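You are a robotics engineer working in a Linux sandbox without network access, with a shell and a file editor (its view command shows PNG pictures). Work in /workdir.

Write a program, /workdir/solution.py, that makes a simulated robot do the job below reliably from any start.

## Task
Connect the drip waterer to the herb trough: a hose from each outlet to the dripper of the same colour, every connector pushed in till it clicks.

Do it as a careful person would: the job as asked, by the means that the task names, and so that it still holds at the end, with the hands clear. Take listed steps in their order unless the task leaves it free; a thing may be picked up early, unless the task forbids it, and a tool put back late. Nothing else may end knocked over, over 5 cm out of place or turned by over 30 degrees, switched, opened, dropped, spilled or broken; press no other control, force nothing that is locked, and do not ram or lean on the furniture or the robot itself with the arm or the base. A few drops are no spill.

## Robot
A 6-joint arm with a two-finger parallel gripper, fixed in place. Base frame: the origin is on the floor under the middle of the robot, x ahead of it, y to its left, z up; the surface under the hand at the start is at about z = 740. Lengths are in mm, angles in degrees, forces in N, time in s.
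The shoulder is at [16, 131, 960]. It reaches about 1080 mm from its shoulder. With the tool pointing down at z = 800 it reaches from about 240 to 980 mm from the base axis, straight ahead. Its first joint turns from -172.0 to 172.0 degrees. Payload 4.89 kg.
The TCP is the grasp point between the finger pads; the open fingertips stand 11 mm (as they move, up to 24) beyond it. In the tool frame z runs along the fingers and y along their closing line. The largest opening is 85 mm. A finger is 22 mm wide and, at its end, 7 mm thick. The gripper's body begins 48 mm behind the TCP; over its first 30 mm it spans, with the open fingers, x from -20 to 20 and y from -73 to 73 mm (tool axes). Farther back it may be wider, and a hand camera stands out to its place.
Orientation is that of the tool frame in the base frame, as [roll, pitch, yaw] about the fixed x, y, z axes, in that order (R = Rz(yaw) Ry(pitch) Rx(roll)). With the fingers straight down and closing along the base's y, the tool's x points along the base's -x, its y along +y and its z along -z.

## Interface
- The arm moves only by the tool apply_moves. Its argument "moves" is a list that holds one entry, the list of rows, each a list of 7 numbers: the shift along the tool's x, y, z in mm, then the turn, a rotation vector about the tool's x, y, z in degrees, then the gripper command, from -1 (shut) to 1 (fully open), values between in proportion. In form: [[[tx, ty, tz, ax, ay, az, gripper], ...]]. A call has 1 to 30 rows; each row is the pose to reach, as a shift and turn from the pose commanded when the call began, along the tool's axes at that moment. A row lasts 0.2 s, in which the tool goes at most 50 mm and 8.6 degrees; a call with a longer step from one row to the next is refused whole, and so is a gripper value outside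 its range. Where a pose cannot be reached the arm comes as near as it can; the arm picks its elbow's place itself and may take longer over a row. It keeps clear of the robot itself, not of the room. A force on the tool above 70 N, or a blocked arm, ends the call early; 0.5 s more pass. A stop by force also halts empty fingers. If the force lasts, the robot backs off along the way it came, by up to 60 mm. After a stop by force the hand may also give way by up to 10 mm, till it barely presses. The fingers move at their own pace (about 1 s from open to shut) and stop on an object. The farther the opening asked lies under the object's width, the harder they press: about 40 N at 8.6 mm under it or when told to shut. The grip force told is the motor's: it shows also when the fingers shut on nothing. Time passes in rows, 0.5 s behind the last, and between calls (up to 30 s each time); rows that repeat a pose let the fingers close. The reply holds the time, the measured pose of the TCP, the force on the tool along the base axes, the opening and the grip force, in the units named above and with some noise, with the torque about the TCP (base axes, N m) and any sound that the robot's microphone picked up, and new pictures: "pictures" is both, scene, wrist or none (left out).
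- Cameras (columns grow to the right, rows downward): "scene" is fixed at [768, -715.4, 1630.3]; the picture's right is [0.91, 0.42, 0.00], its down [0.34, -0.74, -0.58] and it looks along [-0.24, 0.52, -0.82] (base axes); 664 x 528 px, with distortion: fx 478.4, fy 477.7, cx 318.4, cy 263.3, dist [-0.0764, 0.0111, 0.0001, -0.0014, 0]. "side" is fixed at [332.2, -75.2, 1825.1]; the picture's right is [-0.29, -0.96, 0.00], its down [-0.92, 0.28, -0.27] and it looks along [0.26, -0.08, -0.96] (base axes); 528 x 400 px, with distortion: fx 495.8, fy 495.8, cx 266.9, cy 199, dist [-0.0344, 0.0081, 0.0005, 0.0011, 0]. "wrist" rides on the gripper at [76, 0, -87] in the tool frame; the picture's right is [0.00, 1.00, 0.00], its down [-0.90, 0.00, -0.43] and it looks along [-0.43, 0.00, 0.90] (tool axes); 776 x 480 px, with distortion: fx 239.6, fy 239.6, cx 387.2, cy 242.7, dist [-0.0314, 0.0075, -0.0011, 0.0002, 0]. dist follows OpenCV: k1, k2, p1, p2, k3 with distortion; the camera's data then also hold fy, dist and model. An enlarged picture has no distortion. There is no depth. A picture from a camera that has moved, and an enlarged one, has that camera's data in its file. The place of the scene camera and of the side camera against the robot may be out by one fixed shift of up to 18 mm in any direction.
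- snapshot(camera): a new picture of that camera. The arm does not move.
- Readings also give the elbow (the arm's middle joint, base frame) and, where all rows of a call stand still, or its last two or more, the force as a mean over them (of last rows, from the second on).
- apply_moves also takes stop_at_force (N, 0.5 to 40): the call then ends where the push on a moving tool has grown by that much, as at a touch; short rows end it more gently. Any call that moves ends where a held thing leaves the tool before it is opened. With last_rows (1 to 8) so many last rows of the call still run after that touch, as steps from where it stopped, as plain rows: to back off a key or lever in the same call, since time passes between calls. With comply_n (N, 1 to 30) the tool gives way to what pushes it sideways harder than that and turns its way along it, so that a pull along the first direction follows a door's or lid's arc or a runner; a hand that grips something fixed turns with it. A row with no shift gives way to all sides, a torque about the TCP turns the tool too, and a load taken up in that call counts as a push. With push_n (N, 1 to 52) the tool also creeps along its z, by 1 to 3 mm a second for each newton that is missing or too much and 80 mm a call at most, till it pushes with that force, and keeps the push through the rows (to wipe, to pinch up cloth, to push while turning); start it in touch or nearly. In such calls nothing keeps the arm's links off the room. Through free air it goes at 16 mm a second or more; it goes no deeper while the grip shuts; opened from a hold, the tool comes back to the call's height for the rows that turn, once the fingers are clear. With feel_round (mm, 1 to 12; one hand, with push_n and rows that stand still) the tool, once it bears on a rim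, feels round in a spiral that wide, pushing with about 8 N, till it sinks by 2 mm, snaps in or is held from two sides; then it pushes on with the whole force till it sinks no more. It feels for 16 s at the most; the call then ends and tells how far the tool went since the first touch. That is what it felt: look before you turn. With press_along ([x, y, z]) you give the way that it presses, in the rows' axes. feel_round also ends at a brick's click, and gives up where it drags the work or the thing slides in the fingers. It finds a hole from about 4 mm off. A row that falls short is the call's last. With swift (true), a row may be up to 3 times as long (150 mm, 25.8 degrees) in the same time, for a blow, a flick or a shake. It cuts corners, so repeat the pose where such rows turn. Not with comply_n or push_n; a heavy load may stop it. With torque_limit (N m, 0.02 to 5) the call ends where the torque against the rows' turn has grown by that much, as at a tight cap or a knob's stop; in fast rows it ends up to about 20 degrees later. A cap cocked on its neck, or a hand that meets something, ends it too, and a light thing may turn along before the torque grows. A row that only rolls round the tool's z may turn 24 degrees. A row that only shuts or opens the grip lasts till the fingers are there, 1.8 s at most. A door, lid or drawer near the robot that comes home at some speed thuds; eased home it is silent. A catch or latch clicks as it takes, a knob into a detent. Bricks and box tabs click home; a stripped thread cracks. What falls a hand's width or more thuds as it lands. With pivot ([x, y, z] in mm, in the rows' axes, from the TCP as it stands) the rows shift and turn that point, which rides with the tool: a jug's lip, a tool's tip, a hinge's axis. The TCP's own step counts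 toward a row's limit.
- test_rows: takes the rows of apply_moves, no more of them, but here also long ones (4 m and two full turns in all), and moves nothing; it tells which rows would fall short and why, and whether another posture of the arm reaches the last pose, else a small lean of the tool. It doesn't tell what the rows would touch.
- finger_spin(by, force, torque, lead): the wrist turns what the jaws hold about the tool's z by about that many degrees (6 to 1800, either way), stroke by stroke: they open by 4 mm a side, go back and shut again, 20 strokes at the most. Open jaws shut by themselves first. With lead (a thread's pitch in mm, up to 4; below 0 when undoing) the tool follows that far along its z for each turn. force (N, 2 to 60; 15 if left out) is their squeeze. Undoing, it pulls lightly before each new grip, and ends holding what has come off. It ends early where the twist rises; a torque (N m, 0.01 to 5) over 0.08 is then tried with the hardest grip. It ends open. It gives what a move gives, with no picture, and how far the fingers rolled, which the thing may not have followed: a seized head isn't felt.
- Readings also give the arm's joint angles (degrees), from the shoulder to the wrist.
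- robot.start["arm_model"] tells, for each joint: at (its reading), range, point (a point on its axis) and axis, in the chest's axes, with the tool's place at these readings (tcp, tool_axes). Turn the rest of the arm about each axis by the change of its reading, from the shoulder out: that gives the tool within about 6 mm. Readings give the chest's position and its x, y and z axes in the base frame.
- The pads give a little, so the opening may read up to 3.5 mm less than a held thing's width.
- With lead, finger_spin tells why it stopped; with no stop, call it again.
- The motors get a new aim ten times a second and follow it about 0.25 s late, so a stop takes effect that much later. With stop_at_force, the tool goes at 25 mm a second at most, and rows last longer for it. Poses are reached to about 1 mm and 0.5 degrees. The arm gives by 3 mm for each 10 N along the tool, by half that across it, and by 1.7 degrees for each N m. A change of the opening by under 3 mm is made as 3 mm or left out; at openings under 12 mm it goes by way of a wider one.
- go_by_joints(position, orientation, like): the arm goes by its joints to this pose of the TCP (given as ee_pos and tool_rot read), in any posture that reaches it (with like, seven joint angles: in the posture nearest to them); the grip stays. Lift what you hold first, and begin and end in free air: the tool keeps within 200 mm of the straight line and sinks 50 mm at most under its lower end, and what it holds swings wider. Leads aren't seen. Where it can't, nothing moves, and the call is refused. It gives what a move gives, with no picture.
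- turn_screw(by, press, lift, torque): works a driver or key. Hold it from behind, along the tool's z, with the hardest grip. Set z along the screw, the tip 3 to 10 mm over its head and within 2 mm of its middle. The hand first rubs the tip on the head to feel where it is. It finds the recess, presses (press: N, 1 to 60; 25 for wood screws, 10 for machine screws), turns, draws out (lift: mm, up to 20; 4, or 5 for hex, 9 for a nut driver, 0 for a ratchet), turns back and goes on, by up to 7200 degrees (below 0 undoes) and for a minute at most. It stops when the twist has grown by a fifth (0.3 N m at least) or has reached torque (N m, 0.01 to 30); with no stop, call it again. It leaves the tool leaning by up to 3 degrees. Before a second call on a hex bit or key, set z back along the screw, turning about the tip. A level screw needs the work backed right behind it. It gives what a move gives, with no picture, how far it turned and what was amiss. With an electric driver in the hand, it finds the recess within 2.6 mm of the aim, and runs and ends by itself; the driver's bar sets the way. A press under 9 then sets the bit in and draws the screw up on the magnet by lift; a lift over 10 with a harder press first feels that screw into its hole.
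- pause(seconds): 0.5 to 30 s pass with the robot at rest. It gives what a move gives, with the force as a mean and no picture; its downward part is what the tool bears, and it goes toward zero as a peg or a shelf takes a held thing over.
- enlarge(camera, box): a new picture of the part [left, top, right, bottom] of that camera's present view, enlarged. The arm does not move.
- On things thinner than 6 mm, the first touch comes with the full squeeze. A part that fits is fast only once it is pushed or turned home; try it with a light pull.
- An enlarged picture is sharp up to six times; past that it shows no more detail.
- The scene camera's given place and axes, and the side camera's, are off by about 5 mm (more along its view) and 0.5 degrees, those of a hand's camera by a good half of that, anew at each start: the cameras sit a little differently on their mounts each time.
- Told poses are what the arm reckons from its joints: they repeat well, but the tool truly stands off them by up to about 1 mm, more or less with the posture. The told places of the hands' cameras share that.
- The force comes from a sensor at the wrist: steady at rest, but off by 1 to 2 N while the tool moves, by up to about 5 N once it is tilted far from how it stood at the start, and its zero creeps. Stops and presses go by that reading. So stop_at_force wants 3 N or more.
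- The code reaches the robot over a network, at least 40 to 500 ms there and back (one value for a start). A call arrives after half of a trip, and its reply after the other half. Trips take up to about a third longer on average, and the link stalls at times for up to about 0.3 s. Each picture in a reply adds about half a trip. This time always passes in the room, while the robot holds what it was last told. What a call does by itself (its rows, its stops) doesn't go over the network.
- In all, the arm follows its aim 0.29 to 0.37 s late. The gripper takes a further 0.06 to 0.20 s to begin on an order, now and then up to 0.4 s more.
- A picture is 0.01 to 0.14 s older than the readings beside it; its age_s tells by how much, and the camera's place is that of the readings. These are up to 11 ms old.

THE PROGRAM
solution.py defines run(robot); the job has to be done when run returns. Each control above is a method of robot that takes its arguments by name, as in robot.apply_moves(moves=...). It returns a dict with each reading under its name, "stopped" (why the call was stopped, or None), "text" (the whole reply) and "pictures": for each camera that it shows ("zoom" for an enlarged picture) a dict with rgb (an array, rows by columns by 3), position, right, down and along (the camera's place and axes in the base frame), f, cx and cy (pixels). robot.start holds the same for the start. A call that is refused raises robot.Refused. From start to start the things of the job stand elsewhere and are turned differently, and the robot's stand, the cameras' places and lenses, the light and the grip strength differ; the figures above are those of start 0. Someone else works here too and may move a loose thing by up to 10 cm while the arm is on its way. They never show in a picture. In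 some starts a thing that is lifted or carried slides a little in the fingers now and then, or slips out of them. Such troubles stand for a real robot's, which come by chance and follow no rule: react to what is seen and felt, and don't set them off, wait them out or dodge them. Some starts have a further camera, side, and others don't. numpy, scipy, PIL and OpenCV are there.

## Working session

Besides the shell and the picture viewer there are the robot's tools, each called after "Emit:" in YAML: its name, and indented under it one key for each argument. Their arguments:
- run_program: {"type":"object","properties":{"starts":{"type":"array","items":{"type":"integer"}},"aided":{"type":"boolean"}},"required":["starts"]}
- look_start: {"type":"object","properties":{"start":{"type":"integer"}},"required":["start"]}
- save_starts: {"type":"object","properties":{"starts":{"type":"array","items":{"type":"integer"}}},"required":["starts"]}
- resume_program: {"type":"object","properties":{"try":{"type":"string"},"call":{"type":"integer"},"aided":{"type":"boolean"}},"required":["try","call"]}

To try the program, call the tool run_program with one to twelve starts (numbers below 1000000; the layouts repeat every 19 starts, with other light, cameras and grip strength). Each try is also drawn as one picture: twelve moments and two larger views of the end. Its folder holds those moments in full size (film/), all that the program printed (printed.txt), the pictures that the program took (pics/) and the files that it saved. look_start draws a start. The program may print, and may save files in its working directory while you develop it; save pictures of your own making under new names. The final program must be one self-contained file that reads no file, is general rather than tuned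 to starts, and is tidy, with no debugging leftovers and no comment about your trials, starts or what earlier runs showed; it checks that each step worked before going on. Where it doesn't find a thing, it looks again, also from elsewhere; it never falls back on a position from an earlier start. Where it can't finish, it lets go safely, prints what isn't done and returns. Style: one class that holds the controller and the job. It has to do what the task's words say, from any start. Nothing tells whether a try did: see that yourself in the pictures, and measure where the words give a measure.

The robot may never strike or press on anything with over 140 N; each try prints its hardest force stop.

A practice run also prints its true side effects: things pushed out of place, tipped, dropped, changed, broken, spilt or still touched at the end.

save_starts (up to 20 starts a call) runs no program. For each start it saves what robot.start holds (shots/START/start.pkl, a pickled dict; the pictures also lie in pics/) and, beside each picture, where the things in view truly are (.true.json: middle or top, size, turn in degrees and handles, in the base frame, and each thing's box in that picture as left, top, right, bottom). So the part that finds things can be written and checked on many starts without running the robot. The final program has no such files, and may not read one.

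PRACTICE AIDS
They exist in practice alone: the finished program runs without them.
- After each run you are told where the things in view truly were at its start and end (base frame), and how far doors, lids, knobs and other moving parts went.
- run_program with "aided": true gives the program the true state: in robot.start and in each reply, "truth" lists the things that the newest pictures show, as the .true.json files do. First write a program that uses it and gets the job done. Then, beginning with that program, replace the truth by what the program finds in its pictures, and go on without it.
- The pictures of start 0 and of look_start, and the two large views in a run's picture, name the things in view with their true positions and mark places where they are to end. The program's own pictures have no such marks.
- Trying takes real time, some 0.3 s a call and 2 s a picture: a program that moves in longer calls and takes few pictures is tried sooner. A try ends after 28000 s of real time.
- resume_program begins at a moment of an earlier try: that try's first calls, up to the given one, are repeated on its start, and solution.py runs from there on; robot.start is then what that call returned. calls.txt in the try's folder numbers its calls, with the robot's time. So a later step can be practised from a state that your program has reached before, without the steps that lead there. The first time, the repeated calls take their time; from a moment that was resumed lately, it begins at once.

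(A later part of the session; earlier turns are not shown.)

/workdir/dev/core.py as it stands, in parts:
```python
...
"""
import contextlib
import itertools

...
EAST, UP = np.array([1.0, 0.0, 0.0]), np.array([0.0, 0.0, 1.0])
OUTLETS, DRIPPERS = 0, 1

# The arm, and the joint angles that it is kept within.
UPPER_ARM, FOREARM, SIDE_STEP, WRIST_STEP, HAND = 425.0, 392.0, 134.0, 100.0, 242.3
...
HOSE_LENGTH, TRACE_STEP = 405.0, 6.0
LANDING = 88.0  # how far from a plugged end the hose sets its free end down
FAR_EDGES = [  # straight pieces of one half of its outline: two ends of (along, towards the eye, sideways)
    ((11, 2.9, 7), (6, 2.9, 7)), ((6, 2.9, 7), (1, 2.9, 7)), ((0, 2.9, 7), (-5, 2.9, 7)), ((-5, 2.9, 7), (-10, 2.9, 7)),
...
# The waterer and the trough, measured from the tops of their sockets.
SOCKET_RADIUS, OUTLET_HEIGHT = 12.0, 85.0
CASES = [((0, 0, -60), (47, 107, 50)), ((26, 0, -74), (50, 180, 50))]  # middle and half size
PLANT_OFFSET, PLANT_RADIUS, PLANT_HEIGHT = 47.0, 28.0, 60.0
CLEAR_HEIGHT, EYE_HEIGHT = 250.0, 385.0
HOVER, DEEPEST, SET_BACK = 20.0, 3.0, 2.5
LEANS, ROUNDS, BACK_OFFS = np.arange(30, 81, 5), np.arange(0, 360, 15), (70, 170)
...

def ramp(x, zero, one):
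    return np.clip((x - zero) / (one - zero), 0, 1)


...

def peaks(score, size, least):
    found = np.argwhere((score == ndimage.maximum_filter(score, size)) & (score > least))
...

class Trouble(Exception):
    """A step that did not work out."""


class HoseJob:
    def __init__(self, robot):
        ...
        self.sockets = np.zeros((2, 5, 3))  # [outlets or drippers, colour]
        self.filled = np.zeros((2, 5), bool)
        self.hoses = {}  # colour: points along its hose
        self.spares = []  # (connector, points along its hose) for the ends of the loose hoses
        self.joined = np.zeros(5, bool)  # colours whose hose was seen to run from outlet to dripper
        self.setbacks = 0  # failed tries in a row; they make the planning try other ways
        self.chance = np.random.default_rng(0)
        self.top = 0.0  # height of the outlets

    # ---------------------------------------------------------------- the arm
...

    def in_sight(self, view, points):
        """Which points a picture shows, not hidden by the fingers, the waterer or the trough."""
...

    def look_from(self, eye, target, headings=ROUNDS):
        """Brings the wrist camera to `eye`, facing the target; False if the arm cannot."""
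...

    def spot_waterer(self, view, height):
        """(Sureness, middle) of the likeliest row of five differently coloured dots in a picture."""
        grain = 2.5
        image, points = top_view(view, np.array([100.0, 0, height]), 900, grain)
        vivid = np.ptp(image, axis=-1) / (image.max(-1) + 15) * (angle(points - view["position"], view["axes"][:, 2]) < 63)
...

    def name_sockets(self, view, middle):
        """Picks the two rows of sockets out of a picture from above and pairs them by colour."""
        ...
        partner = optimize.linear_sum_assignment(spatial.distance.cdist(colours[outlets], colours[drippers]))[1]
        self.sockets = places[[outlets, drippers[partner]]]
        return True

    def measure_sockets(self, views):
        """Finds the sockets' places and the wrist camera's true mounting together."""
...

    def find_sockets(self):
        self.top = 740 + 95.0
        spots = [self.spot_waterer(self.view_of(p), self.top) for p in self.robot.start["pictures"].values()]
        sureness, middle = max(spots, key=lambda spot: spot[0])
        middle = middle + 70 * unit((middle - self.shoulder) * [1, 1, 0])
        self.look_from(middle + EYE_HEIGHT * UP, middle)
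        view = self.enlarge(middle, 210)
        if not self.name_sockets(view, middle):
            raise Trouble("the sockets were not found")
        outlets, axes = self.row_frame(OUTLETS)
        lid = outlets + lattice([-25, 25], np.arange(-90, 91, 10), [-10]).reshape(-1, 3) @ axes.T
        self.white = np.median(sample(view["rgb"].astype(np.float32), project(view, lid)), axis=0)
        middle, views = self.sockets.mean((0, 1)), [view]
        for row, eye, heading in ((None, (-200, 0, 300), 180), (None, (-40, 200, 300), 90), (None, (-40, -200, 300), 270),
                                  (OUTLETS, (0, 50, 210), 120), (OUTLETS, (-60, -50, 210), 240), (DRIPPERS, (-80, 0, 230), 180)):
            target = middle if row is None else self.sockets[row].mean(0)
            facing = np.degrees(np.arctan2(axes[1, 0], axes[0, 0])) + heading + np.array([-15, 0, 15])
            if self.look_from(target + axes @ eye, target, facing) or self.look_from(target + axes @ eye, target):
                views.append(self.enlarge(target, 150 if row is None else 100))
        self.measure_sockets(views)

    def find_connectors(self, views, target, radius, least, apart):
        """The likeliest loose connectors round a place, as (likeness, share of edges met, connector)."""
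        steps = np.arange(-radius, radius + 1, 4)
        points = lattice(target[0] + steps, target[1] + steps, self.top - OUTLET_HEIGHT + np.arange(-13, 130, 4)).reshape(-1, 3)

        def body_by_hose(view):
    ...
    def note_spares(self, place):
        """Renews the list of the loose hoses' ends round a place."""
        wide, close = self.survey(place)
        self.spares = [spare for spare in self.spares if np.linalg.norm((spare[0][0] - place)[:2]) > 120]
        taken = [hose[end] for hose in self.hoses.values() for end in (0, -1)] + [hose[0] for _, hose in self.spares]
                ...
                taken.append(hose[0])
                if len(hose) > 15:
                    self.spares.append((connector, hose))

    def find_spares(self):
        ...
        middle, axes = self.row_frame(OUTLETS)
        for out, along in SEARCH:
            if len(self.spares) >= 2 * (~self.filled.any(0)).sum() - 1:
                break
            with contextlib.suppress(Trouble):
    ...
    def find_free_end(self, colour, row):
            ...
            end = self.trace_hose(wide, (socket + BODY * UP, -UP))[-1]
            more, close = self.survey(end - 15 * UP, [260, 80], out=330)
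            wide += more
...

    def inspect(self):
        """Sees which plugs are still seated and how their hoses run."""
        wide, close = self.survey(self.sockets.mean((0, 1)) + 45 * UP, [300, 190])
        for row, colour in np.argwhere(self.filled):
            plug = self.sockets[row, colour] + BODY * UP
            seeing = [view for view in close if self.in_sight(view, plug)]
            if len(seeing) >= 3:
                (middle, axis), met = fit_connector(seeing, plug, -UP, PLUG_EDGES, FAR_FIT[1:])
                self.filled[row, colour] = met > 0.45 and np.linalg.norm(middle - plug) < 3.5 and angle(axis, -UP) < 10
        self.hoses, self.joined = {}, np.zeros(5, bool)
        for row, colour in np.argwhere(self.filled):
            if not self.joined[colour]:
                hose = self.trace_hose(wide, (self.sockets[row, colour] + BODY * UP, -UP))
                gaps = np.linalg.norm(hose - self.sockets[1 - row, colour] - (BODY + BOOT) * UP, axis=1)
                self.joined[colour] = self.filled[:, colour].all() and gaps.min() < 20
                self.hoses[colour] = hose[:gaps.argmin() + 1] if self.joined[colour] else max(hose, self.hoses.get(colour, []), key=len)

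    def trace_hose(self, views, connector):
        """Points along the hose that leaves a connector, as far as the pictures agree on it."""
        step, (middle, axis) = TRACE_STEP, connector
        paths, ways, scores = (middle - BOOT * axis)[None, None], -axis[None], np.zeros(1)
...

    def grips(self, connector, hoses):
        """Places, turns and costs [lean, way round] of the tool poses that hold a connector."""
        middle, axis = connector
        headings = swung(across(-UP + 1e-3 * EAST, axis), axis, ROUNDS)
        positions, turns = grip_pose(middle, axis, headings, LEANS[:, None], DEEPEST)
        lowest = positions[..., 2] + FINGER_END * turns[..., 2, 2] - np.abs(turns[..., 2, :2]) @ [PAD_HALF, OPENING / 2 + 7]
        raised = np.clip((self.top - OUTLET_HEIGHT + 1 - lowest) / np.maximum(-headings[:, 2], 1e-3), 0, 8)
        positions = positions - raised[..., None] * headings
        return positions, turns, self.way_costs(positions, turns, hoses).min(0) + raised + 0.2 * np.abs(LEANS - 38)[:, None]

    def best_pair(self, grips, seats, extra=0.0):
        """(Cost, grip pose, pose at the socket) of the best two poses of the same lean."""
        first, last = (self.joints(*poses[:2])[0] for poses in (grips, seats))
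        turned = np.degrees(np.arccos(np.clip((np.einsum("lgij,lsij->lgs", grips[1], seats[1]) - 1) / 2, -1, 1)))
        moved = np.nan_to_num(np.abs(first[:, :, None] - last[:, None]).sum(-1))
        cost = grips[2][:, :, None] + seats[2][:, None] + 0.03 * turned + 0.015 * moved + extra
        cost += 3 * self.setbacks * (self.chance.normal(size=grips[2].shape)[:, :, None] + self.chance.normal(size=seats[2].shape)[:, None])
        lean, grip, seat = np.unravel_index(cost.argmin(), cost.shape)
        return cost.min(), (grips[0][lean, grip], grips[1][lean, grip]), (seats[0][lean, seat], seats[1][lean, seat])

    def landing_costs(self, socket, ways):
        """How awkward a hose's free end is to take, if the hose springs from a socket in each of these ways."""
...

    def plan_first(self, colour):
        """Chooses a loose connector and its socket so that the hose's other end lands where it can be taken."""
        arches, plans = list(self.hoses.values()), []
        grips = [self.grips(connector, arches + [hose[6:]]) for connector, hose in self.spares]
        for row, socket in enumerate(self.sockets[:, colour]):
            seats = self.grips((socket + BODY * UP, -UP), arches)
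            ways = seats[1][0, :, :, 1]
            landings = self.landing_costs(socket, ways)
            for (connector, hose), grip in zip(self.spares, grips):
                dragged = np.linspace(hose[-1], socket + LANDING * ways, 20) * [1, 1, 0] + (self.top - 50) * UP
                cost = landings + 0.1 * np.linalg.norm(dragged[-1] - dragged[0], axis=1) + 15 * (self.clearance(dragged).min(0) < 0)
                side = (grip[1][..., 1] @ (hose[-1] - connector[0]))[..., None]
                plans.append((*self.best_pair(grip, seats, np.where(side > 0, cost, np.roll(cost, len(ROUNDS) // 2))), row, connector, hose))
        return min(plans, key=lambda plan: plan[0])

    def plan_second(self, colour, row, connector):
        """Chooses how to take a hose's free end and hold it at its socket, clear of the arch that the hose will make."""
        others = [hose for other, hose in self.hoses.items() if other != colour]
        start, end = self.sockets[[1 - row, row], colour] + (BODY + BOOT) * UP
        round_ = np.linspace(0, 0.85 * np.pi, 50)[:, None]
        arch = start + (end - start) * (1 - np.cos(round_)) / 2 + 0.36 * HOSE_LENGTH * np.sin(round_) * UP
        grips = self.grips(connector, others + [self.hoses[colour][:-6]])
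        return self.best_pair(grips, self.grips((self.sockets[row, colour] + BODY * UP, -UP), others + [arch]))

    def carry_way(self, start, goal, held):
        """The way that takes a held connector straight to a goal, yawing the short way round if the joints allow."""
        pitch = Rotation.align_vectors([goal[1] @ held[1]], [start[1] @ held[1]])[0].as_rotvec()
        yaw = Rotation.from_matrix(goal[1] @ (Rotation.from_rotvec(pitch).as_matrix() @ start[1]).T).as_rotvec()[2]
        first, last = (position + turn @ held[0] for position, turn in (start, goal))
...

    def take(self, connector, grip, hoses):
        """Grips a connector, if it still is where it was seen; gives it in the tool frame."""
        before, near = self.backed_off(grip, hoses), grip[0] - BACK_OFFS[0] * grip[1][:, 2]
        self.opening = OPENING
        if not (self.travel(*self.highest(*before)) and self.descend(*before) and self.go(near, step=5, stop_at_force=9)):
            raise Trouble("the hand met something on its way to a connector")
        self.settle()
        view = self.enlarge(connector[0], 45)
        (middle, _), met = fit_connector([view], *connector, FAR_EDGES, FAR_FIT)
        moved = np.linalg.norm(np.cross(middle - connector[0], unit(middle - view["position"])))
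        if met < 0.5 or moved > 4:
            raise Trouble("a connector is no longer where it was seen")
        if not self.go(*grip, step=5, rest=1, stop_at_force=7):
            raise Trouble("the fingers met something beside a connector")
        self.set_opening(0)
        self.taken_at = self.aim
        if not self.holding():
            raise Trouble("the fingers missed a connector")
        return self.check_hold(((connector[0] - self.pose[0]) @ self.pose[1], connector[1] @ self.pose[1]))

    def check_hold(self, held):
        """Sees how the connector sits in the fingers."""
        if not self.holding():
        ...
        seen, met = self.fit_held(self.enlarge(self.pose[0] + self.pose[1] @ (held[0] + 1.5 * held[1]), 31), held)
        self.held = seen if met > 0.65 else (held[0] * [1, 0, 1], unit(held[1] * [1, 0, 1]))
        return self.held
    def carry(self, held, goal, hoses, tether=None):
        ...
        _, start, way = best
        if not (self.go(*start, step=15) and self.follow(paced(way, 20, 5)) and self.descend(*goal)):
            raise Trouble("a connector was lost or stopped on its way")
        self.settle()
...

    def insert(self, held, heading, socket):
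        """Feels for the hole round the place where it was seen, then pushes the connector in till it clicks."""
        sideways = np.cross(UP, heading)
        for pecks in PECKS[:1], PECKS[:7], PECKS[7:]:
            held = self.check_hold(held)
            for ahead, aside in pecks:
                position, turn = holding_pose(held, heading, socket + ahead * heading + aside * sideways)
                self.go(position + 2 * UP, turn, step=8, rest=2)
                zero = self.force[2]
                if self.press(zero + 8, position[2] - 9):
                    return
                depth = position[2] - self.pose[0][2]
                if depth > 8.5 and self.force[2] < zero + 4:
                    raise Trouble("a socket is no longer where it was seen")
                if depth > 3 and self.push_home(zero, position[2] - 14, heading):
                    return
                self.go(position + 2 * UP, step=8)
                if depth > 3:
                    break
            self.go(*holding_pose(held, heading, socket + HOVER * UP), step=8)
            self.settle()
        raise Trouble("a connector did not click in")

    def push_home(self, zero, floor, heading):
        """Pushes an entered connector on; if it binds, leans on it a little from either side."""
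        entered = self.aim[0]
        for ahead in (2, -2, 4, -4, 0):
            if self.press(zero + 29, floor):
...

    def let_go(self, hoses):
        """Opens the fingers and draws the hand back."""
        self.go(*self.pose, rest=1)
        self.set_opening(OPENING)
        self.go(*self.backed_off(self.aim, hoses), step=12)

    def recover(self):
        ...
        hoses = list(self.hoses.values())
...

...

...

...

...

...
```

View /tmp/m.png

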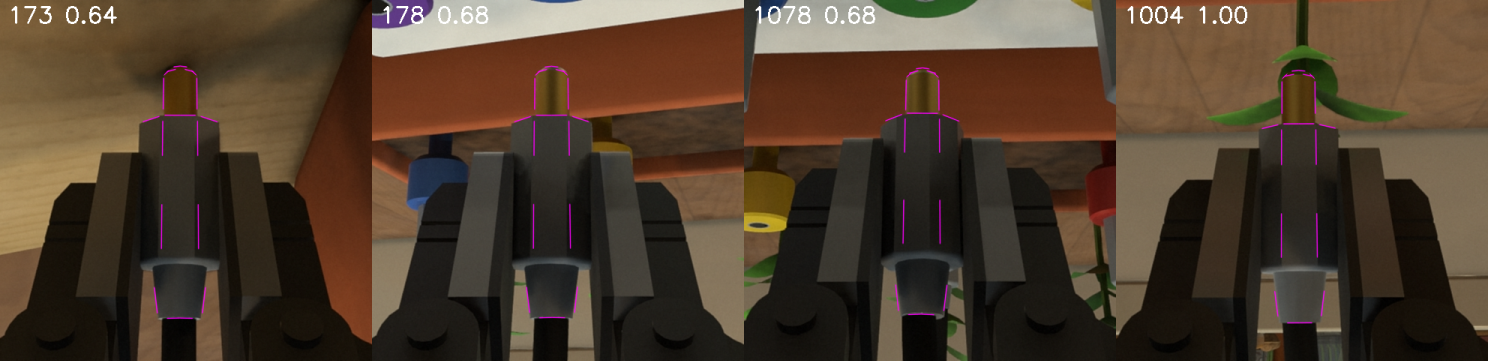

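```bash
cd /workdir; cp dev/core.py dev/core_v2.py; cat > dev/ed.py <<'E'
import re
def sub(s, old, new):
    assert s.count(old) == 1, (s.count(old), old[:60]); return s.replace(old, new)
def method(s, name, new):
    m = re.search(r'    def ' + name + r'\(.*?(?=\n\n    (?:def |# ---|@)|\n\n\ndef )', s, re.S); assert m, name
    return s[:m.start()] + new.strip('\n') + s[m.end():]
def load(): return open('/workdir/dev/core.py').read()
def save(s):
    compile(s, 'core', 'exec'); open('/workdir/dev/core.py', 'w').write(s)
E
cat > /tmp/e.py <<'E'
exec(open('/workdir/dev/ed.py').read()); s=load()
s=sub(s,'import contextlib\n','import colorsys\nimport contextlib\n')
s=sub(s,"OUTLETS, DRIPPERS = 0, 1\n","OUTLETS, DRIPPERS = 0, 1\nHUES = {\"red\": 0, \"orange\": 25, \"yellow\": 50, \"green\": 120, \"blue\": 220, \"purple\": 285}\n")
s=sub(s,"LANDING = 88.0  # how far from a plugged end the hose sets its free end down\n",
 "LANDINGS = np.array([(60, 30), (60, 10), (75, 18), (90, 5)])  # where a hose sets its free end down: beside and ahead of its plug\n")
s=sub(s,"SOCKET_RADIUS, OUTLET_HEIGHT = 12.0, 85.0","TABLE, SOCKET_RADIUS, OUTLET_HEIGHT = 740.0, 12.0, 85.0")
s=sub(s,"CLEAR_HEIGHT, EYE_HEIGHT = 250.0, 385.0\nHOVER, DEEPEST, SET_BACK = 20.0, 3.0, 2.5",
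 "ARCH_HEIGHT, CLEAR_HEIGHT, EYE_HEIGHT = 215.0, 250.0, 385.0\nHOVER, DEEPEST, SET_BACK, TRIES = 20.0, 3.0, 4.0, 8")
s=sub(s,'''def ramp(x, zero, one):''','''def yaw_between(a, b):
    """The turn about the vertical that takes one direction to another."""
    return np.degrees(np.arctan2(a[..., 0] * b[..., 1] - a[..., 1] * b[..., 0], dot(a[..., :2], b[..., :2])))


def ramp(x, zero, one):''')
s=sub(s,'''def peaks(score, size, least):''','''def tint_match(pixels, colours):
    """How well pixels agree with colours, whatever their brightness."""
    a, b = (rgb / (rgb.sum(-1, keepdims=True) + 10) for rgb in (pixels, colours))
    return np.exp(-dot(a - b, a - b) / 0.1 ** 2)


def peaks(score, size, least):''')
s=sub(s,'''class Trouble(Exception):''','''def carry_yaws(connector, grips, seats):
    """How far a connector is twisted about the vertical between each way round of taking it and of seating it."""
    upright = Rotation.align_vectors([-UP], [connector[1]])[0]
    return yaw_between(upright.apply(grips[1][0, :, :, 1])[:, None], seats[1][0, :, :, 1])


class Trouble(Exception):''')
s=sub(s,'''        self.setbacks = 0  # failed tries in a row; they make the planning try other ways
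        self.chance = np.random.default_rng(0)
        self.top = 0.0  # height of the outlets
''','''        self.failed = []  # tool poses at which a try went wrong
        self.held = self.taken_at = None  # the connector in the tool frame, and the pose in which it was taken
        self.top = TABLE + 10 + OUTLET_HEIGHT  # height of the outlets
''')
s=sub(s,'''        self.filled = np.zeros((2, 5), bool)
''','''        self.colours = np.zeros((2, 5, 3))
        self.filled = np.zeros((2, 5), bool)
''')
s=method(s,'in_sight','''
    def blocked(self, eyes, points):
        """Whether the waterer or the trough stands between eyes and points."""
        hidden = False
        for row, (centre, half) in enumerate(CASES):
            middle, axes = self.row_frame(row)
            eye, ray = (eyes - middle) @ axes - centre, (points - eyes) @ axes + 1e-9
            near, far = -eye / ray - half / np.abs(ray), -eye / ray + half / np.abs(ray)
            hidden |= near.max(-1) < np.minimum(far.min(-1), 0.97)
        return hidden

    def in_sight(self, view, points):
        """Which points a picture shows, not hidden by the fingers, the waterer or the trough."""
        x, y = np.moveaxis(project(view, points), -1, 0)
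        rows, columns = view["rgb"].shape[:2]
        shown = (x > 1) & (x < columns - 2) & (y > 1) & (y < min(rows - 2, view["cy"] + 0.16 * view["f"]))
        return shown & ~self.blocked(view["position"], points)
''')
s=method(s,'look_from','''
    def eye_poses(self, eyes, target, headings):
        """Tool poses [eye, heading] in which the wrist camera faces a target, and which of them can be taken up."""
        turns = frame(target - eyes[..., None, :], swung(EAST, UP, headings)) @ frame(GAZE, EAST).T
        positions = eyes[..., None, :] - turns @ self.lens["position"]
        lowest = positions[..., 2] + (turns[..., 2, :] @ self.balls[:, :3].T - self.balls[:, 3]).min(-1)
        return positions, turns, self.reaches(positions, turns) & (lowest > self.top + (ARCH_HEIGHT if self.filled.any() else PLANT_HEIGHT))

    def effort(self, positions, turns):
        q = self.joints(positions, turns)[0]
        return np.abs(q - np.delete(self.reply["joint angles"], 2)).sum(-1) + 0.3 * np.abs(q[..., 5])

    def look_from(self, eyes, target, headings=ROUNDS):
        """Brings the wrist camera to the handiest of these eyes, facing the target; gives its number, or None."""
        positions, turns, possible = self.eye_poses(np.reshape(eyes, (-1, 3)), target, headings)
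        if not possible.any():
            return None
        best = np.unravel_index(np.where(possible, self.effort(positions, turns), np.inf).argmin(), possible.shape)
        self.travel(positions[best], turns[best])
        self.settle()
        return best[0]

    def viewpoints(self, target, count, slant):
        """Eyes within reach that see a place from well-spread sides, about this far off the vertical."""
        self.surveys += 1
        ways = swung(EAST, UP, 37 * self.surveys + np.arange(0, 360, 20))
        eyes = np.multiply.outer([5, 130, 200, 270, 340, 420], ways)[:, :, None] + np.outer(EYE_HEIGHT - np.arange(4) * 35, UP)
        eyes = np.append(target[:2], self.top) + eyes.reshape(-1, 3)
        eyes = eyes[self.eye_poses(eyes, target, ROUNDS)[2].any(1)]
        if len(eyes) < count:
            raise Trouble("a place could not be looked at")
        tilt, chosen = angle(eyes - target, UP), []
        cost = 0.3 * tilt + np.maximum(tilt - slant, 0) + 0.05 * np.abs(np.linalg.norm(eyes - target, axis=1) - 480)
        if self.sockets.any():
            cost += 60 * self.blocked(eyes, target)
        for _ in range(count):
            chosen.append(eyes[cost.argmin()])
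            cost += 70 * np.exp(-(angle(eyes - target, chosen[-1] - target) / 30) ** 2)
        return chosen
''')
s=method(s,'survey','''
    def survey(self, target, radii, slant=33, count=5):
        """Pictures of a place from several sides; one list of them for each radius."""
        eyes, views = self.viewpoints(target, count, slant), []
        while eyes:
            eyes.pop(self.look_from(eyes, target))
            views.append([self.enlarge(target, radius) for radius in radii])
        return [list(same) for same in zip(*views)]
''')
s=sub(s,"def spot_waterer(self, view, height):","def spot_waterer(self, view):")
s=sub(s,"np.array([100.0, 0, height])","np.array([100.0, 0, self.top])")
s=sub(s,'''    def name_sockets(self, view, middle):''','''    def likely_places(self):
        """Where the waterer seems to stand: first in the pictures of the start, then in new ones from round about."""
        pictures = self.robot.start["pictures"].values()
        for way in swung(EAST, UP, np.array([0, -50, 50, -100, 100, 0])):
            spots = [self.spot_waterer(self.view_of(picture)) for picture in pictures]
            yield from (middle for sureness, middle in sorted(spots, key=lambda spot: -spot[0]) if sureness > 0)
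            self.look_from(450 * way + (self.top + EYE_HEIGHT) * UP, 600 * way + self.top * UP)
            pictures = [self.robot.snapshot(camera=camera)["pictures"][camera] for camera in ("wrist", "scene")]

    def name_sockets(self, view, middle):''')
s=sub(s,'''        self.sockets = places[[outlets, drippers[partner]]]
''','''        self.sockets, self.colours = places[[outlets, drippers[partner]]], face[found][[outlets, drippers[partner]]]
''')
s=method(s,'measure_sockets','''
    def measure_sockets(self, views, first=False):
        """Fits two even rows to the holes that are seen; the first time, their height and the camera's mounting too."""
        near = self.sockets.reshape(-1, 3)
        seen = [(view["picture"], i, project(view, hole), np.linalg.norm(hole - view["position"]) / view["f"])
                for view in views for i in np.flatnonzero(self.in_sight(view, near) & ~self.filled.ravel())
                if (hole := find_hole(view, near[i], 12 if first else 6)) is not None]
        ranks = np.argsort(np.argsort(self.sockets @ self.row_frame(OUTLETS)[1][:, 1]))[..., None] - 2
        guess = np.concatenate([self.mount, self.sockets.mean(1).ravel(), (ranks * self.sockets).sum(1)[:, :2].ravel() / 10])
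        doubt = np.array([3] * 3 + [0.3] * 3 + [30] * 10 if first else [0.01] * 6 + [2, 2, 0.01] * 2 + [0.3] * 4)

        def places(x):
            return x[6:12].reshape(2, 1, 3) + ranks * np.pad(x[12:].reshape(2, 1, 2), ((0, 0), (0, 0), (0, 1)))

        def misfit(change):
            x = guess + change * doubt
            holes = places(x).reshape(-1, 3)
            gaps = [(project(self.view_of(picture, x[:6]), holes[i]) - pixel) * scale / 0.3 for picture, i, pixel, scale in seen]
            return np.concatenate(gaps + [change])

        x = guess + doubt * optimize.least_squares(misfit, np.zeros(len(guess)), loss="soft_l1").x
        self.mount, self.sockets = x[:6], places(x)
        self.top = self.sockets[OUTLETS, :, 2].mean()

    def track_row(self, views, row):
        """Follows the waterer or the trough by its coloured sockets; tells whether it has been moved."""
        middle, half, grain = self.sockets[row].mean(0), 300, 2.0
        match = sum(tint_match(top_view(view, middle, half, grain)[0][:, :, None], self.colours[row]) for view in views)
        rings = cv2.split(ring_mean(match, 7, 12, grain) - ring_mean(match, 16, 22, grain))
        steps = np.arange(-130, 131, grain)
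        shifts = lattice(steps, steps, [0]).reshape(-1, 1, 3)
        tries = middle + shifts + swung(self.sockets[row] - middle, UP, np.arange(-45, 46, 1.5)[:, None])[:, None]
        score = sum(sample(ring, ((tries[:, :, i] - middle)[..., 1::-1] + half) / grain) for i, ring in enumerate(rings))
        moved = np.linalg.norm(tries - self.sockets[row], axis=-1).max(-1) > 5
        if score[moved].max() < 1.15 * score[~moved].max():
            return False
        self.sockets[row] = tries[moved][score[moved].argmax()]
        return True

    def bareness(self, view, row, colour):
        """How much of a socket's face shows close round its hole, where a plug would hide it."""
        ring = self.sockets[row, colour] + 5.8 * swung(EAST, UP, ROUNDS)
        return (tint_match(sample(view["rgb"].astype(np.float32), project(view, ring)), self.colours[row, colour]) > 0.3).mean()
''')
s=method(s,'find_sockets','''
    def find_sockets(self):
        """Finds the outlets and the drippers, then measures them from close by."""
        for place, (beyond, radius) in ((p, look) for p in self.likely_places() for look in ((70, 210), (0, 320))):
            middle = place + beyond * across(place - self.shoulder, UP)
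            with contextlib.suppress(Trouble):
                (view,), = self.survey(middle, [radius], slant=0, count=1)
                if self.name_sockets(view, middle):
                    break
        else:
            raise Trouble("the waterer and the trough were not found")
        outlets, axes = self.row_frame(OUTLETS)
        lid = outlets + lattice([-25, 25], np.arange(-90, 91, 10), [-10]).reshape(-1, 3) @ axes.T
        self.white = np.median(sample(view["rgb"].astype(np.float32), project(view, lid)), axis=0)
        middle, views = self.sockets.mean((0, 1)), [view]
        for row, eye, heading in ((None, (-200, 0, 300), 180), (None, (-40, 200, 300), 90), (None, (-40, -200, 300), 270),
                                  (OUTLETS, (0, 50, 210), 120), (OUTLETS, (-60, -50, 210), 240), (DRIPPERS, (-80, 0, 230), 180)):
            target = middle if row is None else self.sockets[row].mean(0)
            facing = yaw_between(EAST, axes[:, 0]) + heading + np.array([-15, 0, 15])
            if any(self.look_from(target + axes @ eye, target, headings) is not None for headings in (facing, ROUNDS)):
                views.append(self.enlarge(target, 150 if row is None else 100))
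        self.measure_sockets(views, first=True)
''')
s=sub(s,"wide, close = self.survey(place)\n","wide, close = self.survey(place, [260, 130])\n")
s=sub(s,'''                if len(hose) > 15:
''','''                if len(hose) > 15 and (spatial.distance.cdist(hose, self.sockets[self.filled] + (BODY + BOOT) * UP) > 12).all():
''')
s=sub(s,'''        for out, along in SEARCH:
            if len(self.spares) >= 2 * (~self.filled.any(0)).sum() - 1:
''','''        for count, (out, along) in enumerate(SEARCH):
            if len(self.spares) >= max(2 * (~self.filled.any(0)).sum() - count // 3, 1):
''')
s=sub(s,"[260, 80], out=330)","[260, 80], slant=38)")
s=sub(s,'''        points = lattice(target[0] + steps, target[1] + steps, self.top - OUTLET_HEIGHT + np.arange(-13, 130, 4)).reshape(-1, 3)
''','''        heights = np.arange(self.top - OUTLET_HEIGHT - 13, max(self.top, target[2]) + 45, 4)
        points = lattice(target[0] + steps, target[1] + steps, heights).reshape(-1, 3)
''')
s=method(s,'inspect','''
    def inspect(self):
        """Sees where the sockets now stand, which plugs are still seated and how their hoses run."""
        for _ in range(3):
            wide, close = self.survey(self.sockets.mean((0, 1)) + 45 * UP, [300, 190])
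            moved = [self.track_row(wide, row) for row in (OUTLETS, DRIPPERS)]
            self.measure_sockets(close)
            if not any(moved):
                break
        for row, colour in np.argwhere(self.filled):
            bare = [self.bareness(view, row, colour) for view in wide + close if self.in_sight(view, self.sockets[row, colour])]
            self.filled[row, colour] = sum(bare) <= 0.6 * len(bare)
        self.hoses, self.joined = {}, np.zeros(5, bool)
        for row, colour in np.argwhere(self.filled):
            if not self.joined[colour]:
                hose = self.trace_hose(wide, (self.sockets[row, colour] + BODY * UP, -UP))
                gaps = np.linalg.norm(hose - self.sockets[1 - row, colour] - (BODY + BOOT) * UP, axis=1)
                self.joined[colour] = self.filled[:, colour].all() and gaps.min() < 20
                self.hoses[colour] = hose[:gaps.argmin() + 1] if self.joined[colour] else max(hose, self.hoses.get(colour, []), key=len)
''')
s=method(s,'grips','''
    def grips(self, connector, hoses):
        """Places, turns and costs [lean, way round] of the tool poses that hold a connector as deep as there is room."""
        middle, axis = connector
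        headings = swung(across(-UP + 1e-3 * EAST, axis), axis, ROUNDS)
        depths = np.arange(DEEPEST, -6, -0.5)[:, None, None]
        positions, turns = grip_pose(middle, axis, headings, LEANS[:, None], depths)
        ends = lattice([-PAD_HALF, PAD_HALF], [-OPENING / 2 - 7, -7, 7, OPENING / 2 + 7], [FINGER_END]).reshape(-1, 3)
        gap = self.clearance(positions[..., None, :] + ends @ turns.swapaxes(-1, -2)).min(-1)
        bite = depths + PAD_HALF * np.cos(np.radians(LEANS))[:, None]
        cost = np.maximum(3 - gap, 0) + 0.5 * (DEEPEST - depths) + 3 * np.maximum(6.5 - bite, 0)
        cost[(gap < 0.8) | (bite < 3.8)] = np.inf
        positions = np.take_along_axis(positions, cost.argmin(0)[None, :, :, None], 0)[0]
        cost = cost.min(0) + self.way_costs(positions, turns, hoses).min(0) + 0.3 * np.abs(LEANS - 35)[:, None]
        for position, turn in self.failed:
            apart = np.linalg.norm(positions - position, axis=-1) / 40 + np.linalg.norm(turns - turn, axis=(2, 3)) / 0.8
            cost += 20 * np.exp(-apart ** 2)
        return positions, turns, cost
''')
s=method(s,'best_pair','''
    def best_pair(self, grips, seats, extra):
        """(Cost, grip pose, pose at the socket) of the best two poses of the same lean."""
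        first, last = (self.joints(*poses[:2])[0] for poses in (grips, seats))
        moved = np.nan_to_num(np.abs(first[:, :, None] - last[:, None]))
        cost = grips[2][:, :, None] + seats[2][:, None] + 0.015 * moved.sum(-1) + np.maximum(moved[..., 5] - 170, 0) + extra
        lean, grip, seat = np.unravel_index(cost.argmin(), cost.shape)
        return cost.min(), (grips[0][lean, grip], grips[1][lean, grip]), (seats[0][lean, seat], seats[1][lean, seat])
''')
s=method(s,'landing_costs','''
    def landings(self, socket, flops, headings):
        """Where a hose's free end lands for each way of flopping over from a socket, and how awkward it is to take there."""
        places = socket + np.multiply.outer(LANDINGS[:, 0], flops) + np.multiply.outer(LANDINGS[:, 1], headings)
        places[..., 2] = self.top - OUTLET_HEIGHT + TIP
        axes = unit(-UP - 0.25 * flops)[:, None, None]
        poses = grip_pose(places[:, :, None, None], axes, across(swung(EAST, UP, ROUNDS), axes), np.array([[30], [40]]), 0.0)
        rigid, soft = self.room(*poses, list(self.hoses.values()))
        middle, row_axes = self.row_frame(OUTLETS)
        cost = 100 / (1 + ((rigid > 2) & (soft > 0)).sum((2, 3))) + 0.5 * np.maximum((middle - places) @ row_axes[:, 0], 0)
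        if self.hoses:
            below = spatial.cKDTree(np.concatenate(list(self.hoses.values()))[:, :2]).query(places[..., :2])[0]
            cost += 0.3 * np.maximum(40 - below, 0)
        return places.mean(0), cost.mean(0)
''')
s=method(s,'plan_first','''
    def plan_first(self, colour):
        """Chooses a loose connector and its socket so that the hose's other end lands where it can be taken."""
        arches, plans = list(self.hoses.values()), []
        grips = [self.grips(connector, arches + [hose[6:]]) for connector, hose in self.spares]
        for row, socket in enumerate(self.sockets[:, colour]):
            seats = self.grips((socket + BODY * UP, -UP), arches)
            for side in 1, -1:
                places, awkward = self.landings(socket, side * seats[1][0, :, :, 1], across(seats[1][0, :, :, 2], UP))
                for (connector, hose), grip in zip(self.spares, grips):
                    dragged = np.linspace(hose[-1], places, 20) * [1, 1, 0] + places[0, 2] * UP
                    twist = np.abs(carry_yaws(connector, grip, seats))
                    curl = side * grip[1][0, :, :, 1] @ (hose.mean(0) - connector[0])
                    cost = (awkward + 0.1 * np.linalg.norm(dragged[-1] - dragged[0], axis=1) + 1.5 * np.clip(12 - self.clearance(dragged).min(0), 0, 20)
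                            + 0.03 * twist + 0.6 * np.maximum(twist - 75, 0) + np.where(curl >= 0, 0, np.inf)[:, None]
                            - 100 * (np.linalg.norm(connector[0] - socket) < 30))
                    plans.append((*self.best_pair(grip, seats, cost), row, connector, hose))
        return min(plans, key=lambda plan: plan[0])
''')
s=method(s,'plan_second','''
    def plan_second(self, colour, row, connector):
        """Chooses how to take a hose's free end and hold it at its socket, so that the hose does not wind round the hand."""
        others = [hose for other, hose in self.hoses.items() if other != colour]
        plugged, socket = self.sockets[[1 - row, row], colour]
        grips = self.grips(connector, others + [self.hoses[colour][:-6]])
        seats = self.grips((socket + BODY * UP, -UP), others)
        twist, towards = carry_yaws(connector, grips, seats), plugged - connector[0]
        before = yaw_between(-grips[1][..., 2], towards)[..., None] % 360
        after = before + yaw_between(towards, plugged - socket) - twist
        wound = sum(np.maximum(np.abs(bearing - 180) - 120, 0) for bearing in (before, after))
        return self.best_pair(grips, seats, 0.03 * np.abs(twist) + 0.3 * wound)
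''')
s=method(s,'take','''
    def take(self, connector, grip, hoses):
        """Grips a connector, if it still is where it was seen; gives it in the tool frame."""
        before, near = self.backed_off(grip, hoses), grip[0] - BACK_OFFS[0] * grip[1][:, 2]
        self.opening = OPENING
        if not (self.travel(*self.highest(*before)) and self.descend(*before) and self.go(near, step=5, stop_at_force=9)):
            raise Trouble("the hand met something on its way to a connector", grip)
        self.settle()
        view = self.enlarge(connector[0], 45)
        (middle, _), met = fit_connector([view], *connector, FAR_EDGES, FAR_FIT)
        ray = unit(middle - view["position"])
        shift = np.cross(ray, np.cross(middle - connector[0], ray))
        if met < 0.5 or np.linalg.norm(shift) > 6:
            raise Trouble("a connector is no longer where it was seen", grip)
        if not self.go(grip[0] + shift, step=5, rest=1, stop_at_force=7):
            raise Trouble("the fingers met something beside a connector", grip)
        self.set_opening(0)
        self.taken_at = self.aim
        if not self.holding():
            raise Trouble("the fingers missed a connector", grip)
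        return self.check_hold(((connector[0] + shift - self.pose[0]) @ self.pose[1], connector[1] @ self.pose[1]))
''')
s=sub(s,"seen if met > 0.65 else","seen if met > 0.52 else")
s=sub(s,'''        if not (self.go(*start, step=15) and self.follow(paced(way, 20, 5)) and self.descend(*goal)):
''','''        guard = {} if tether is None else {"stop_at_force": 6}
        if not (self.go(*start, step=15, **guard) and self.follow(paced(way, 20, 5), **guard) and self.descend(*goal)):
''')
s=method(s,'insert','''
    def insert(self, held, heading, socket):
        """Feels for the hole round the place where it was seen, then pushes the connector in till it clicks."""
        sideways, binds = np.cross(UP, heading), 0
        for pecks in PECKS[:1], PECKS[:7], PECKS[7:]:
            held = self.check_hold(held)
            for ahead, aside in pecks:
                position, turn = holding_pose(held, heading, socket + ahead * heading + aside * sideways)
                self.go(position + 2 * UP, turn, step=8, rest=2)
                zero = self.force[2]
                if self.press(zero + 8, position[2] - 9):
                    return
                depth = position[2] - self.pose[0][2]
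                if depth > 8.5 and self.force[2] < zero + 4:
                    raise Trouble("a socket is no longer where it was seen")
                if depth > 3 and self.push_home(zero, position[2] - 15, heading):
                    return
                self.go(position + 2 * UP, step=8)
                if depth > 3:
                    binds += 1
                    break
            self.go(*holding_pose(held, heading, socket + HOVER * UP), step=8)
            self.settle()
            if binds > 1:
                break
        raise Trouble("a connector did not click in", self.aim)
''')
s=sub(s,"for ahead in (2, -2, 4, -4, 0):","for ahead in 2, -2, 0:")
s=method(s,'let_go','''
    def let_go(self, hoses):
        """Opens the fingers and draws the hand back and up, out from under any hose that catches it."""
        self.go(*self.pose, rest=1)
        self.set_opening(OPENING)
        self.go(*self.backed_off(self.aim, hoses), step=3, stop_at_force=4)
        for swing in 0, 70, -70, 130, -130, 180:
            if not self.reply["stopped"]:
                self.go(*self.highest(*self.aim), step=4, stop_at_force=4)
            if not self.reply["stopped"]:
                break
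            if self.room(self.aim[0][None] - 25 * UP, self.aim[1][None], [])[0] > 5:
                self.go(self.aim[0] - 25 * UP, step=5, stop_at_force=4)
            self.go(self.aim[0] + 60 * swung(across(-self.aim[1][:, 2], UP), UP, swing), step=3, stop_at_force=4)
''')
s=method(s,'order','''
    def order(self):
        """The colours: first those in the middle of both rows, which need room, then those that cross the fewest others."""
        outlets, drippers = (self.sockets - self.sockets.mean(1, keepdims=True)) @ self.row_frame(OUTLETS)[1][:, 1]
        at_an_end = np.isin(range(5), [outlets.argmin(), outlets.argmax(), drippers.argmin(), drippers.argmax()])
        crossings = (np.subtract.outer(outlets, outlets) * np.subtract.outer(drippers, drippers) < 0).sum(1)
        return np.lexsort((-np.abs(drippers), crossings, at_an_end))

    def colour_name(self, colour):
        hue = 360 * colorsys.rgb_to_hsv(*self.colours[OUTLETS, colour] / self.white)[0]
        return min(HUES, key=lambda name: abs((HUES[name] - hue + 180) % 360 - 180))
''')
s=sub(s,'''        self.insert(held, heading, socket)
''','''        view = self.enlarge(socket, 30)
        if angle(view["position"] - socket, UP) < 72 and self.bareness(view, row, colour) < 0.25:
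            raise Trouble("a socket is covered or no longer where it was seen", seat)
        self.insert(held, heading, socket)
''')
s=sub(s,'''        side = np.sign(grip[1][:, 1] @ (hose[-1] - connector[0]))
        self.hoses[colour] = self.sockets[row, colour] + np.outer([0, LANDING], side * seat[1][:, 1])
''','''        side = np.sign(grip[1][:, 1] @ (hose.mean(0) - connector[0]))
        self.hoses[colour] = self.sockets[row, colour] + np.outer([0, LANDINGS[:, 0].max()], side * seat[1][:, 1])
''')
s=method(s,'run','''
    def connect_all(self):
        """Works through the colours; one that keeps failing is left till the others are done."""
        order, failures = self.order(), np.zeros(5, int)
        while left := [colour for colour in order if not self.filled[:, colour].all() and failures[colour] < TRIES]:
            colour = min(left, key=lambda colour: 2 * failures[colour] // TRIES)
            try:
                (self.plug_second_end if self.filled[:, colour].any() else self.plug_first_end)(colour)
            except Trouble as trouble:
                print(f"{self.colour_name(colour).capitalize()} hose: {trouble}; looking again.")
                failures[colour] += 1
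                self.failed += trouble.poses
                self.recover()
                if not self.filled[:, colour].any():
                    self.spares = []
                self.inspect()

    def report(self):
        if not self.sockets.any():
            print("Not done: no hose is connected.")
            return
        for colour in range(5):
            name = self.colour_name(colour)
            for row in np.flatnonzero(~self.filled[:, colour]):
                print(f"Not done: the {name} {('outlet', 'dripper')[row]} has no hose.")
            if self.filled[:, colour].all():
                print(f"The {name} hose has clicked in at both ends" + ("." if self.joined[colour] else ", but was not seen all along."))

    def run(self):
        try:
            self.find_sockets()
            self.connect_all()
        except (Trouble, self.robot.Refused) as trouble:
            print(f"Stopping: {trouble}.")
            self.recover()
        self.report()
''')
s=sub(s,'''    """A step that did not work out."""
''','''    """A step that did not work out, and the tool poses that are better avoided from now on."""

    def __init__(self, what, *poses):
        super().__init__(what)
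        self.poses = poses
''')
save(s)
E
python3 /tmp/e.py
python3 - <<'E'
s=open('/workdir/dev/t9.py').read()
s=s.replace("for c in range(5):","for c in j.order():").replace("B=(S+88*f)*[1,1,0]+772*Z","B=(S+70*f+16*across(seat[1][:,2],Z))*[1,1,0]+773*Z").replace("-Z-.3*f","-Z-.25*f")
s=s.replace("j.top=835.","j.top=836.").replace("P(0,b,834)","P(0,b,836)").replace("P(160,b,836)","P(161,b,837)").replace("757","758").replace("754","755")
open('/workdir/dev/t9.py','w').write(s)
E
(python3 dev/t9.py 0 1 2 3 4 5 6 7 8 9 > /tmp/a.txt 2>&1 &  python3 dev/t9.py 10 11 12 13 14 15 16 17 18 > /tmp/b.txt 2>&1; wait); cat /tmp/a.txt /tmp/b.txt
```

```text
L 0 | y O v204 l45 h13 f103 c110 > l35 g-88 h-32 c55 | b D v-221 l45 h-17 f-107 c48 > l35 g62 h58 c6 | r O v284 l35 h-2 f88 c37 > l35 g-80 h-32 c22 | g D v364 l35 h-2 f88 c53 > l35 g-80 h-2 c14 | p O v-311 l50 h-2 f-92 c52 > l30 g144 h-17 c70  33s
L 1 | y D v-221 l40 h-44 f-134 c112 > l30 g14 h1 c21 | b D v-311 l40 h-14 f-104 c46 > l35 g76 h76 c5 | r O v204 l45 h1 f91 c33 > l35 g-77 h-29 c23 | g D v284 l35 h1 f91 c50 > l35 g-77 h1 c15 | p O v404 l40 h1 f-89 c108 > l50 g27 h46 c73  31s
L 2 | y O v204 l50 h94 f-176 c115 > l35 g3 h19 c11 | b D v-221 l70 h4 f-86 c112 > l35 g35 h19 c15 | r O v284 l50 h4 f94 c46 > l35 g-75 h-41 c21 | g D v364 l50 h-11 f79 c67 > l35 g-90 h4 c16 | p O v-311 l80 h64 f-26 c150 > l30 g-26 h49 cinf  27s
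L 3 | y O v204 l45 h13 f103 c110 > l40 g-89 h-32 c71 | b D v-221 l40 h-2 f-92 c41 > l35 g88 h88 c5 | r O v284 l35 h-2 f88 c37 > l35 g-69 h-32 c23 | g D v364 l40 h-2 f88 c60 > l40 g-80 h-2 c16 | p O v-311 l35 h13 f-77 c41 > l50 g39 h43 c70  30s
L 4 | y O v284 l35 h93 f-177 c109 > l35 g3 h18 c11 | b D v-221 l60 h3 f-87 c106 > l35 g35 h18 c15 | r O v204 l45 h3 f93 c34 > l35 g-76 h-42 c22 | g D v364 l35 h3 f93 c57 > l35 g-76 h3 c14 | p O v-311 l75 h3 f-87 c67 > l35 g22 h18 c74  32s
L 5 | y O v204 l45 h92 f-178 c110 > l35 g2 h17 c11 | b D v-221 l65 h2 f-88 c103 > l35 g46 h32 c14 | r O v284 l40 h-13 f77 c42 > l35 g-91 h-28 c23 | g D v364 l40 h2 f92 c62 > l35 g-76 h2 c14 | p O v-311 l70 h2 f-88 c63 > l50 g28 h47 c74  30s
L 6 | y D v-221 l40 h-48 f-138 c111 > l30 g10 h-3 c21 | b D v-311 l35 h-3 f-93 c44 > l35 g88 h87 c5 | r O v284 l35 h-3 f87 c37 > l35 g-81 h-33 c22 | g D v364 l35 h-3 f87 c52 > l35 g-81 h-3 c15 | p O v244 l65 h27 f-63 c108 > l55 g37 h42 c67  30s
L 7 | y D v-221 l40 h-45 f-135 c112 > l40 g33 h75 c26 | b D v-311 l35 h0 f-90 c44 > l35 g79 h75 c5 | r O v204 l45 h-45 f45 c81 > l45 g-98 h-30 c44 | g D v284 l35 h0 f90 c49 > l40 g-30 h90 c46 | p O v404 l35 h60 f-30 c168 > l30 g-30 h0 cinf  30s
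L 8 | y O v204 l45 h12 f102 c109 > l35 g-89 h-33 c57 | b D v-221 l50 h-18 f-108 c50 > l35 g61 h57 c6 | r O v284 l35 h-3 f87 c39 > l35 g-82 h-33 c22 | g D v364 l35 h-3 f87 c56 > l35 g-82 h-3 c15 | p O v-311 l60 h-3 f-93 c53 > l50 g23 h42 c71  33s
L 9 | y O v284 l35 h95 f-175 c111 > l40 g17 h20 c12 | b D v-221 l45 h-10 f-100 c53 > l35 g57 h50 c9 | r O v204 l45 h-10 f80 c34 > l35 g-89 h-40 c22 | g D v364 l35 h-10 f80 c54 > l35 g-89 h5 c16 | p O v-311 l60 h5 f-85 c55 > l35 g24 h20 c73  27s
L10 | y O v204 l45 h14 f104 c110 > l35 g-88 h-31 c55 | b D v-221 l40 h-16 f-106 c44 > l35 g74 h74 c5 | r O v284 l35 h-1 f89 c39 > l35 g-80 h-31 c22 | g D v364 l35 h-1 f89 c53 > l35 g-80 h-1 c15 | p O v-311 l35 h14 f-76 c44 > l50 g39 h44 c70  33s
L11 | y O v204 l50 h92 f-178 c114 > l35 g2 h17 c11 | b D v-221 l55 h-13 f-103 c58 > l35 g54 h47 c9 | r O v284 l45 h2 f92 c46 > l35 g-77 h-28 c22 | g D v364 l50 h2 f92 c68 > l35 g-77 h2 c15 | p O v-311 l65 h2 f-88 c57 > l50 g27 h47 c74  27s
L12 | y O v204 l45 h14 f104 c110 > l40 g-88 h-31 c73 | b D v-221 l40 h-1 f-91 c41 > l35 g89 h89 c5 | r O v284 l35 h-1 f89 c37 > l35 g-68 h-31 c24 | g D v364 l40 h-1 f89 c61 > l35 g-68 h-1 c17 | p O v-311 l35 h14 f-76 c41 > l50 g39 h44 c71  33s
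L13 | y O v284 l35 h101 f-169 c111 > l40 g11 h26 c11 | b D v404 l50 h-34 f-124 c109 > l35 g44 h41 c6 | r O v204 l45 h-4 f86 c34 > l35 g-83 h-34 c21 | g D v-261 l70 h-4 f86 c126 > l35 g-83 h-4 c15 | p O v-311 l75 h-4 f-94 c68 > l50 g21 h41 c73  28s
L14 | y O v204 l45 h15 f105 c111 > l35 g-87 h-30 c54 | b D v-221 l45 h-15 f-105 c48 > l35 g63 h60 c6 | r O v284 l35 h0 f90 c37 > l35 g-79 h-30 c22 | g D v364 l35 h0 f90 c54 > l35 g-79 h0 c14 | p O v-311 l55 h0 f-90 c53 > l50 g25 h45 c72  34s
L15 | y D v-221 l50 h-42 f-132 c113 > l30 g16 h3 c21 | b D v-311 l50 h-12 f-102 c57 > l35 g67 h63 c6 | r O v204 l45 h3 f93 c34 > l35 g-75 h-42 c22 | g D v284 l35 h3 f93 c50 > l35 g-75 h3 c15 | p O v404 l35 h3 f-87 c103 > l35 g23 h18 c73  32s
L16 | y O v204 l45 h11 f101 c109 > l40 g-91 h-34 c72 | b D v-221 l40 h-4 f-94 c42 > l35 g87 h86 c5 | r O v284 l35 h-4 f86 c41 > l35 g-71 h-34 c23 | g D v364 l50 h-4 f86 c62 > l40 g-82 h-4 c17 | p O v-311 l35 h11 f-79 c43 > l50 g37 h41 c71  28s
L17 | y O v284 l35 h93 f-177 c112 > l40 g15 h18 c12 | b D v-221 l40 h-12 f-102 c51 > l35 g56 h48 c9 | r O v204 l45 h3 f93 c34 > l35 g-75 h-42 c22 | g D v364 l35 h3 f93 c56 > l35 g-75 h3 c14 | p O v-311 l60 h3 f-87 c55 > l35 g23 h18 c73  33s
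L18 | y D v-221 l40 h-48 f-138 c111 > l30 g10 h-3 c21 | b D v-311 l35 h-3 f-93 c43 > l35 g87 h87 c5 | r O v204 l45 h-3 f87 c34 > l35 g-70 h-33 c23 | g D v284 l40 h-3 f87 c53 > l35 g-70 h-3 c17 | p O v404 l40 h12 f-78 c109 > l50 g38 h42 c70  35s
```

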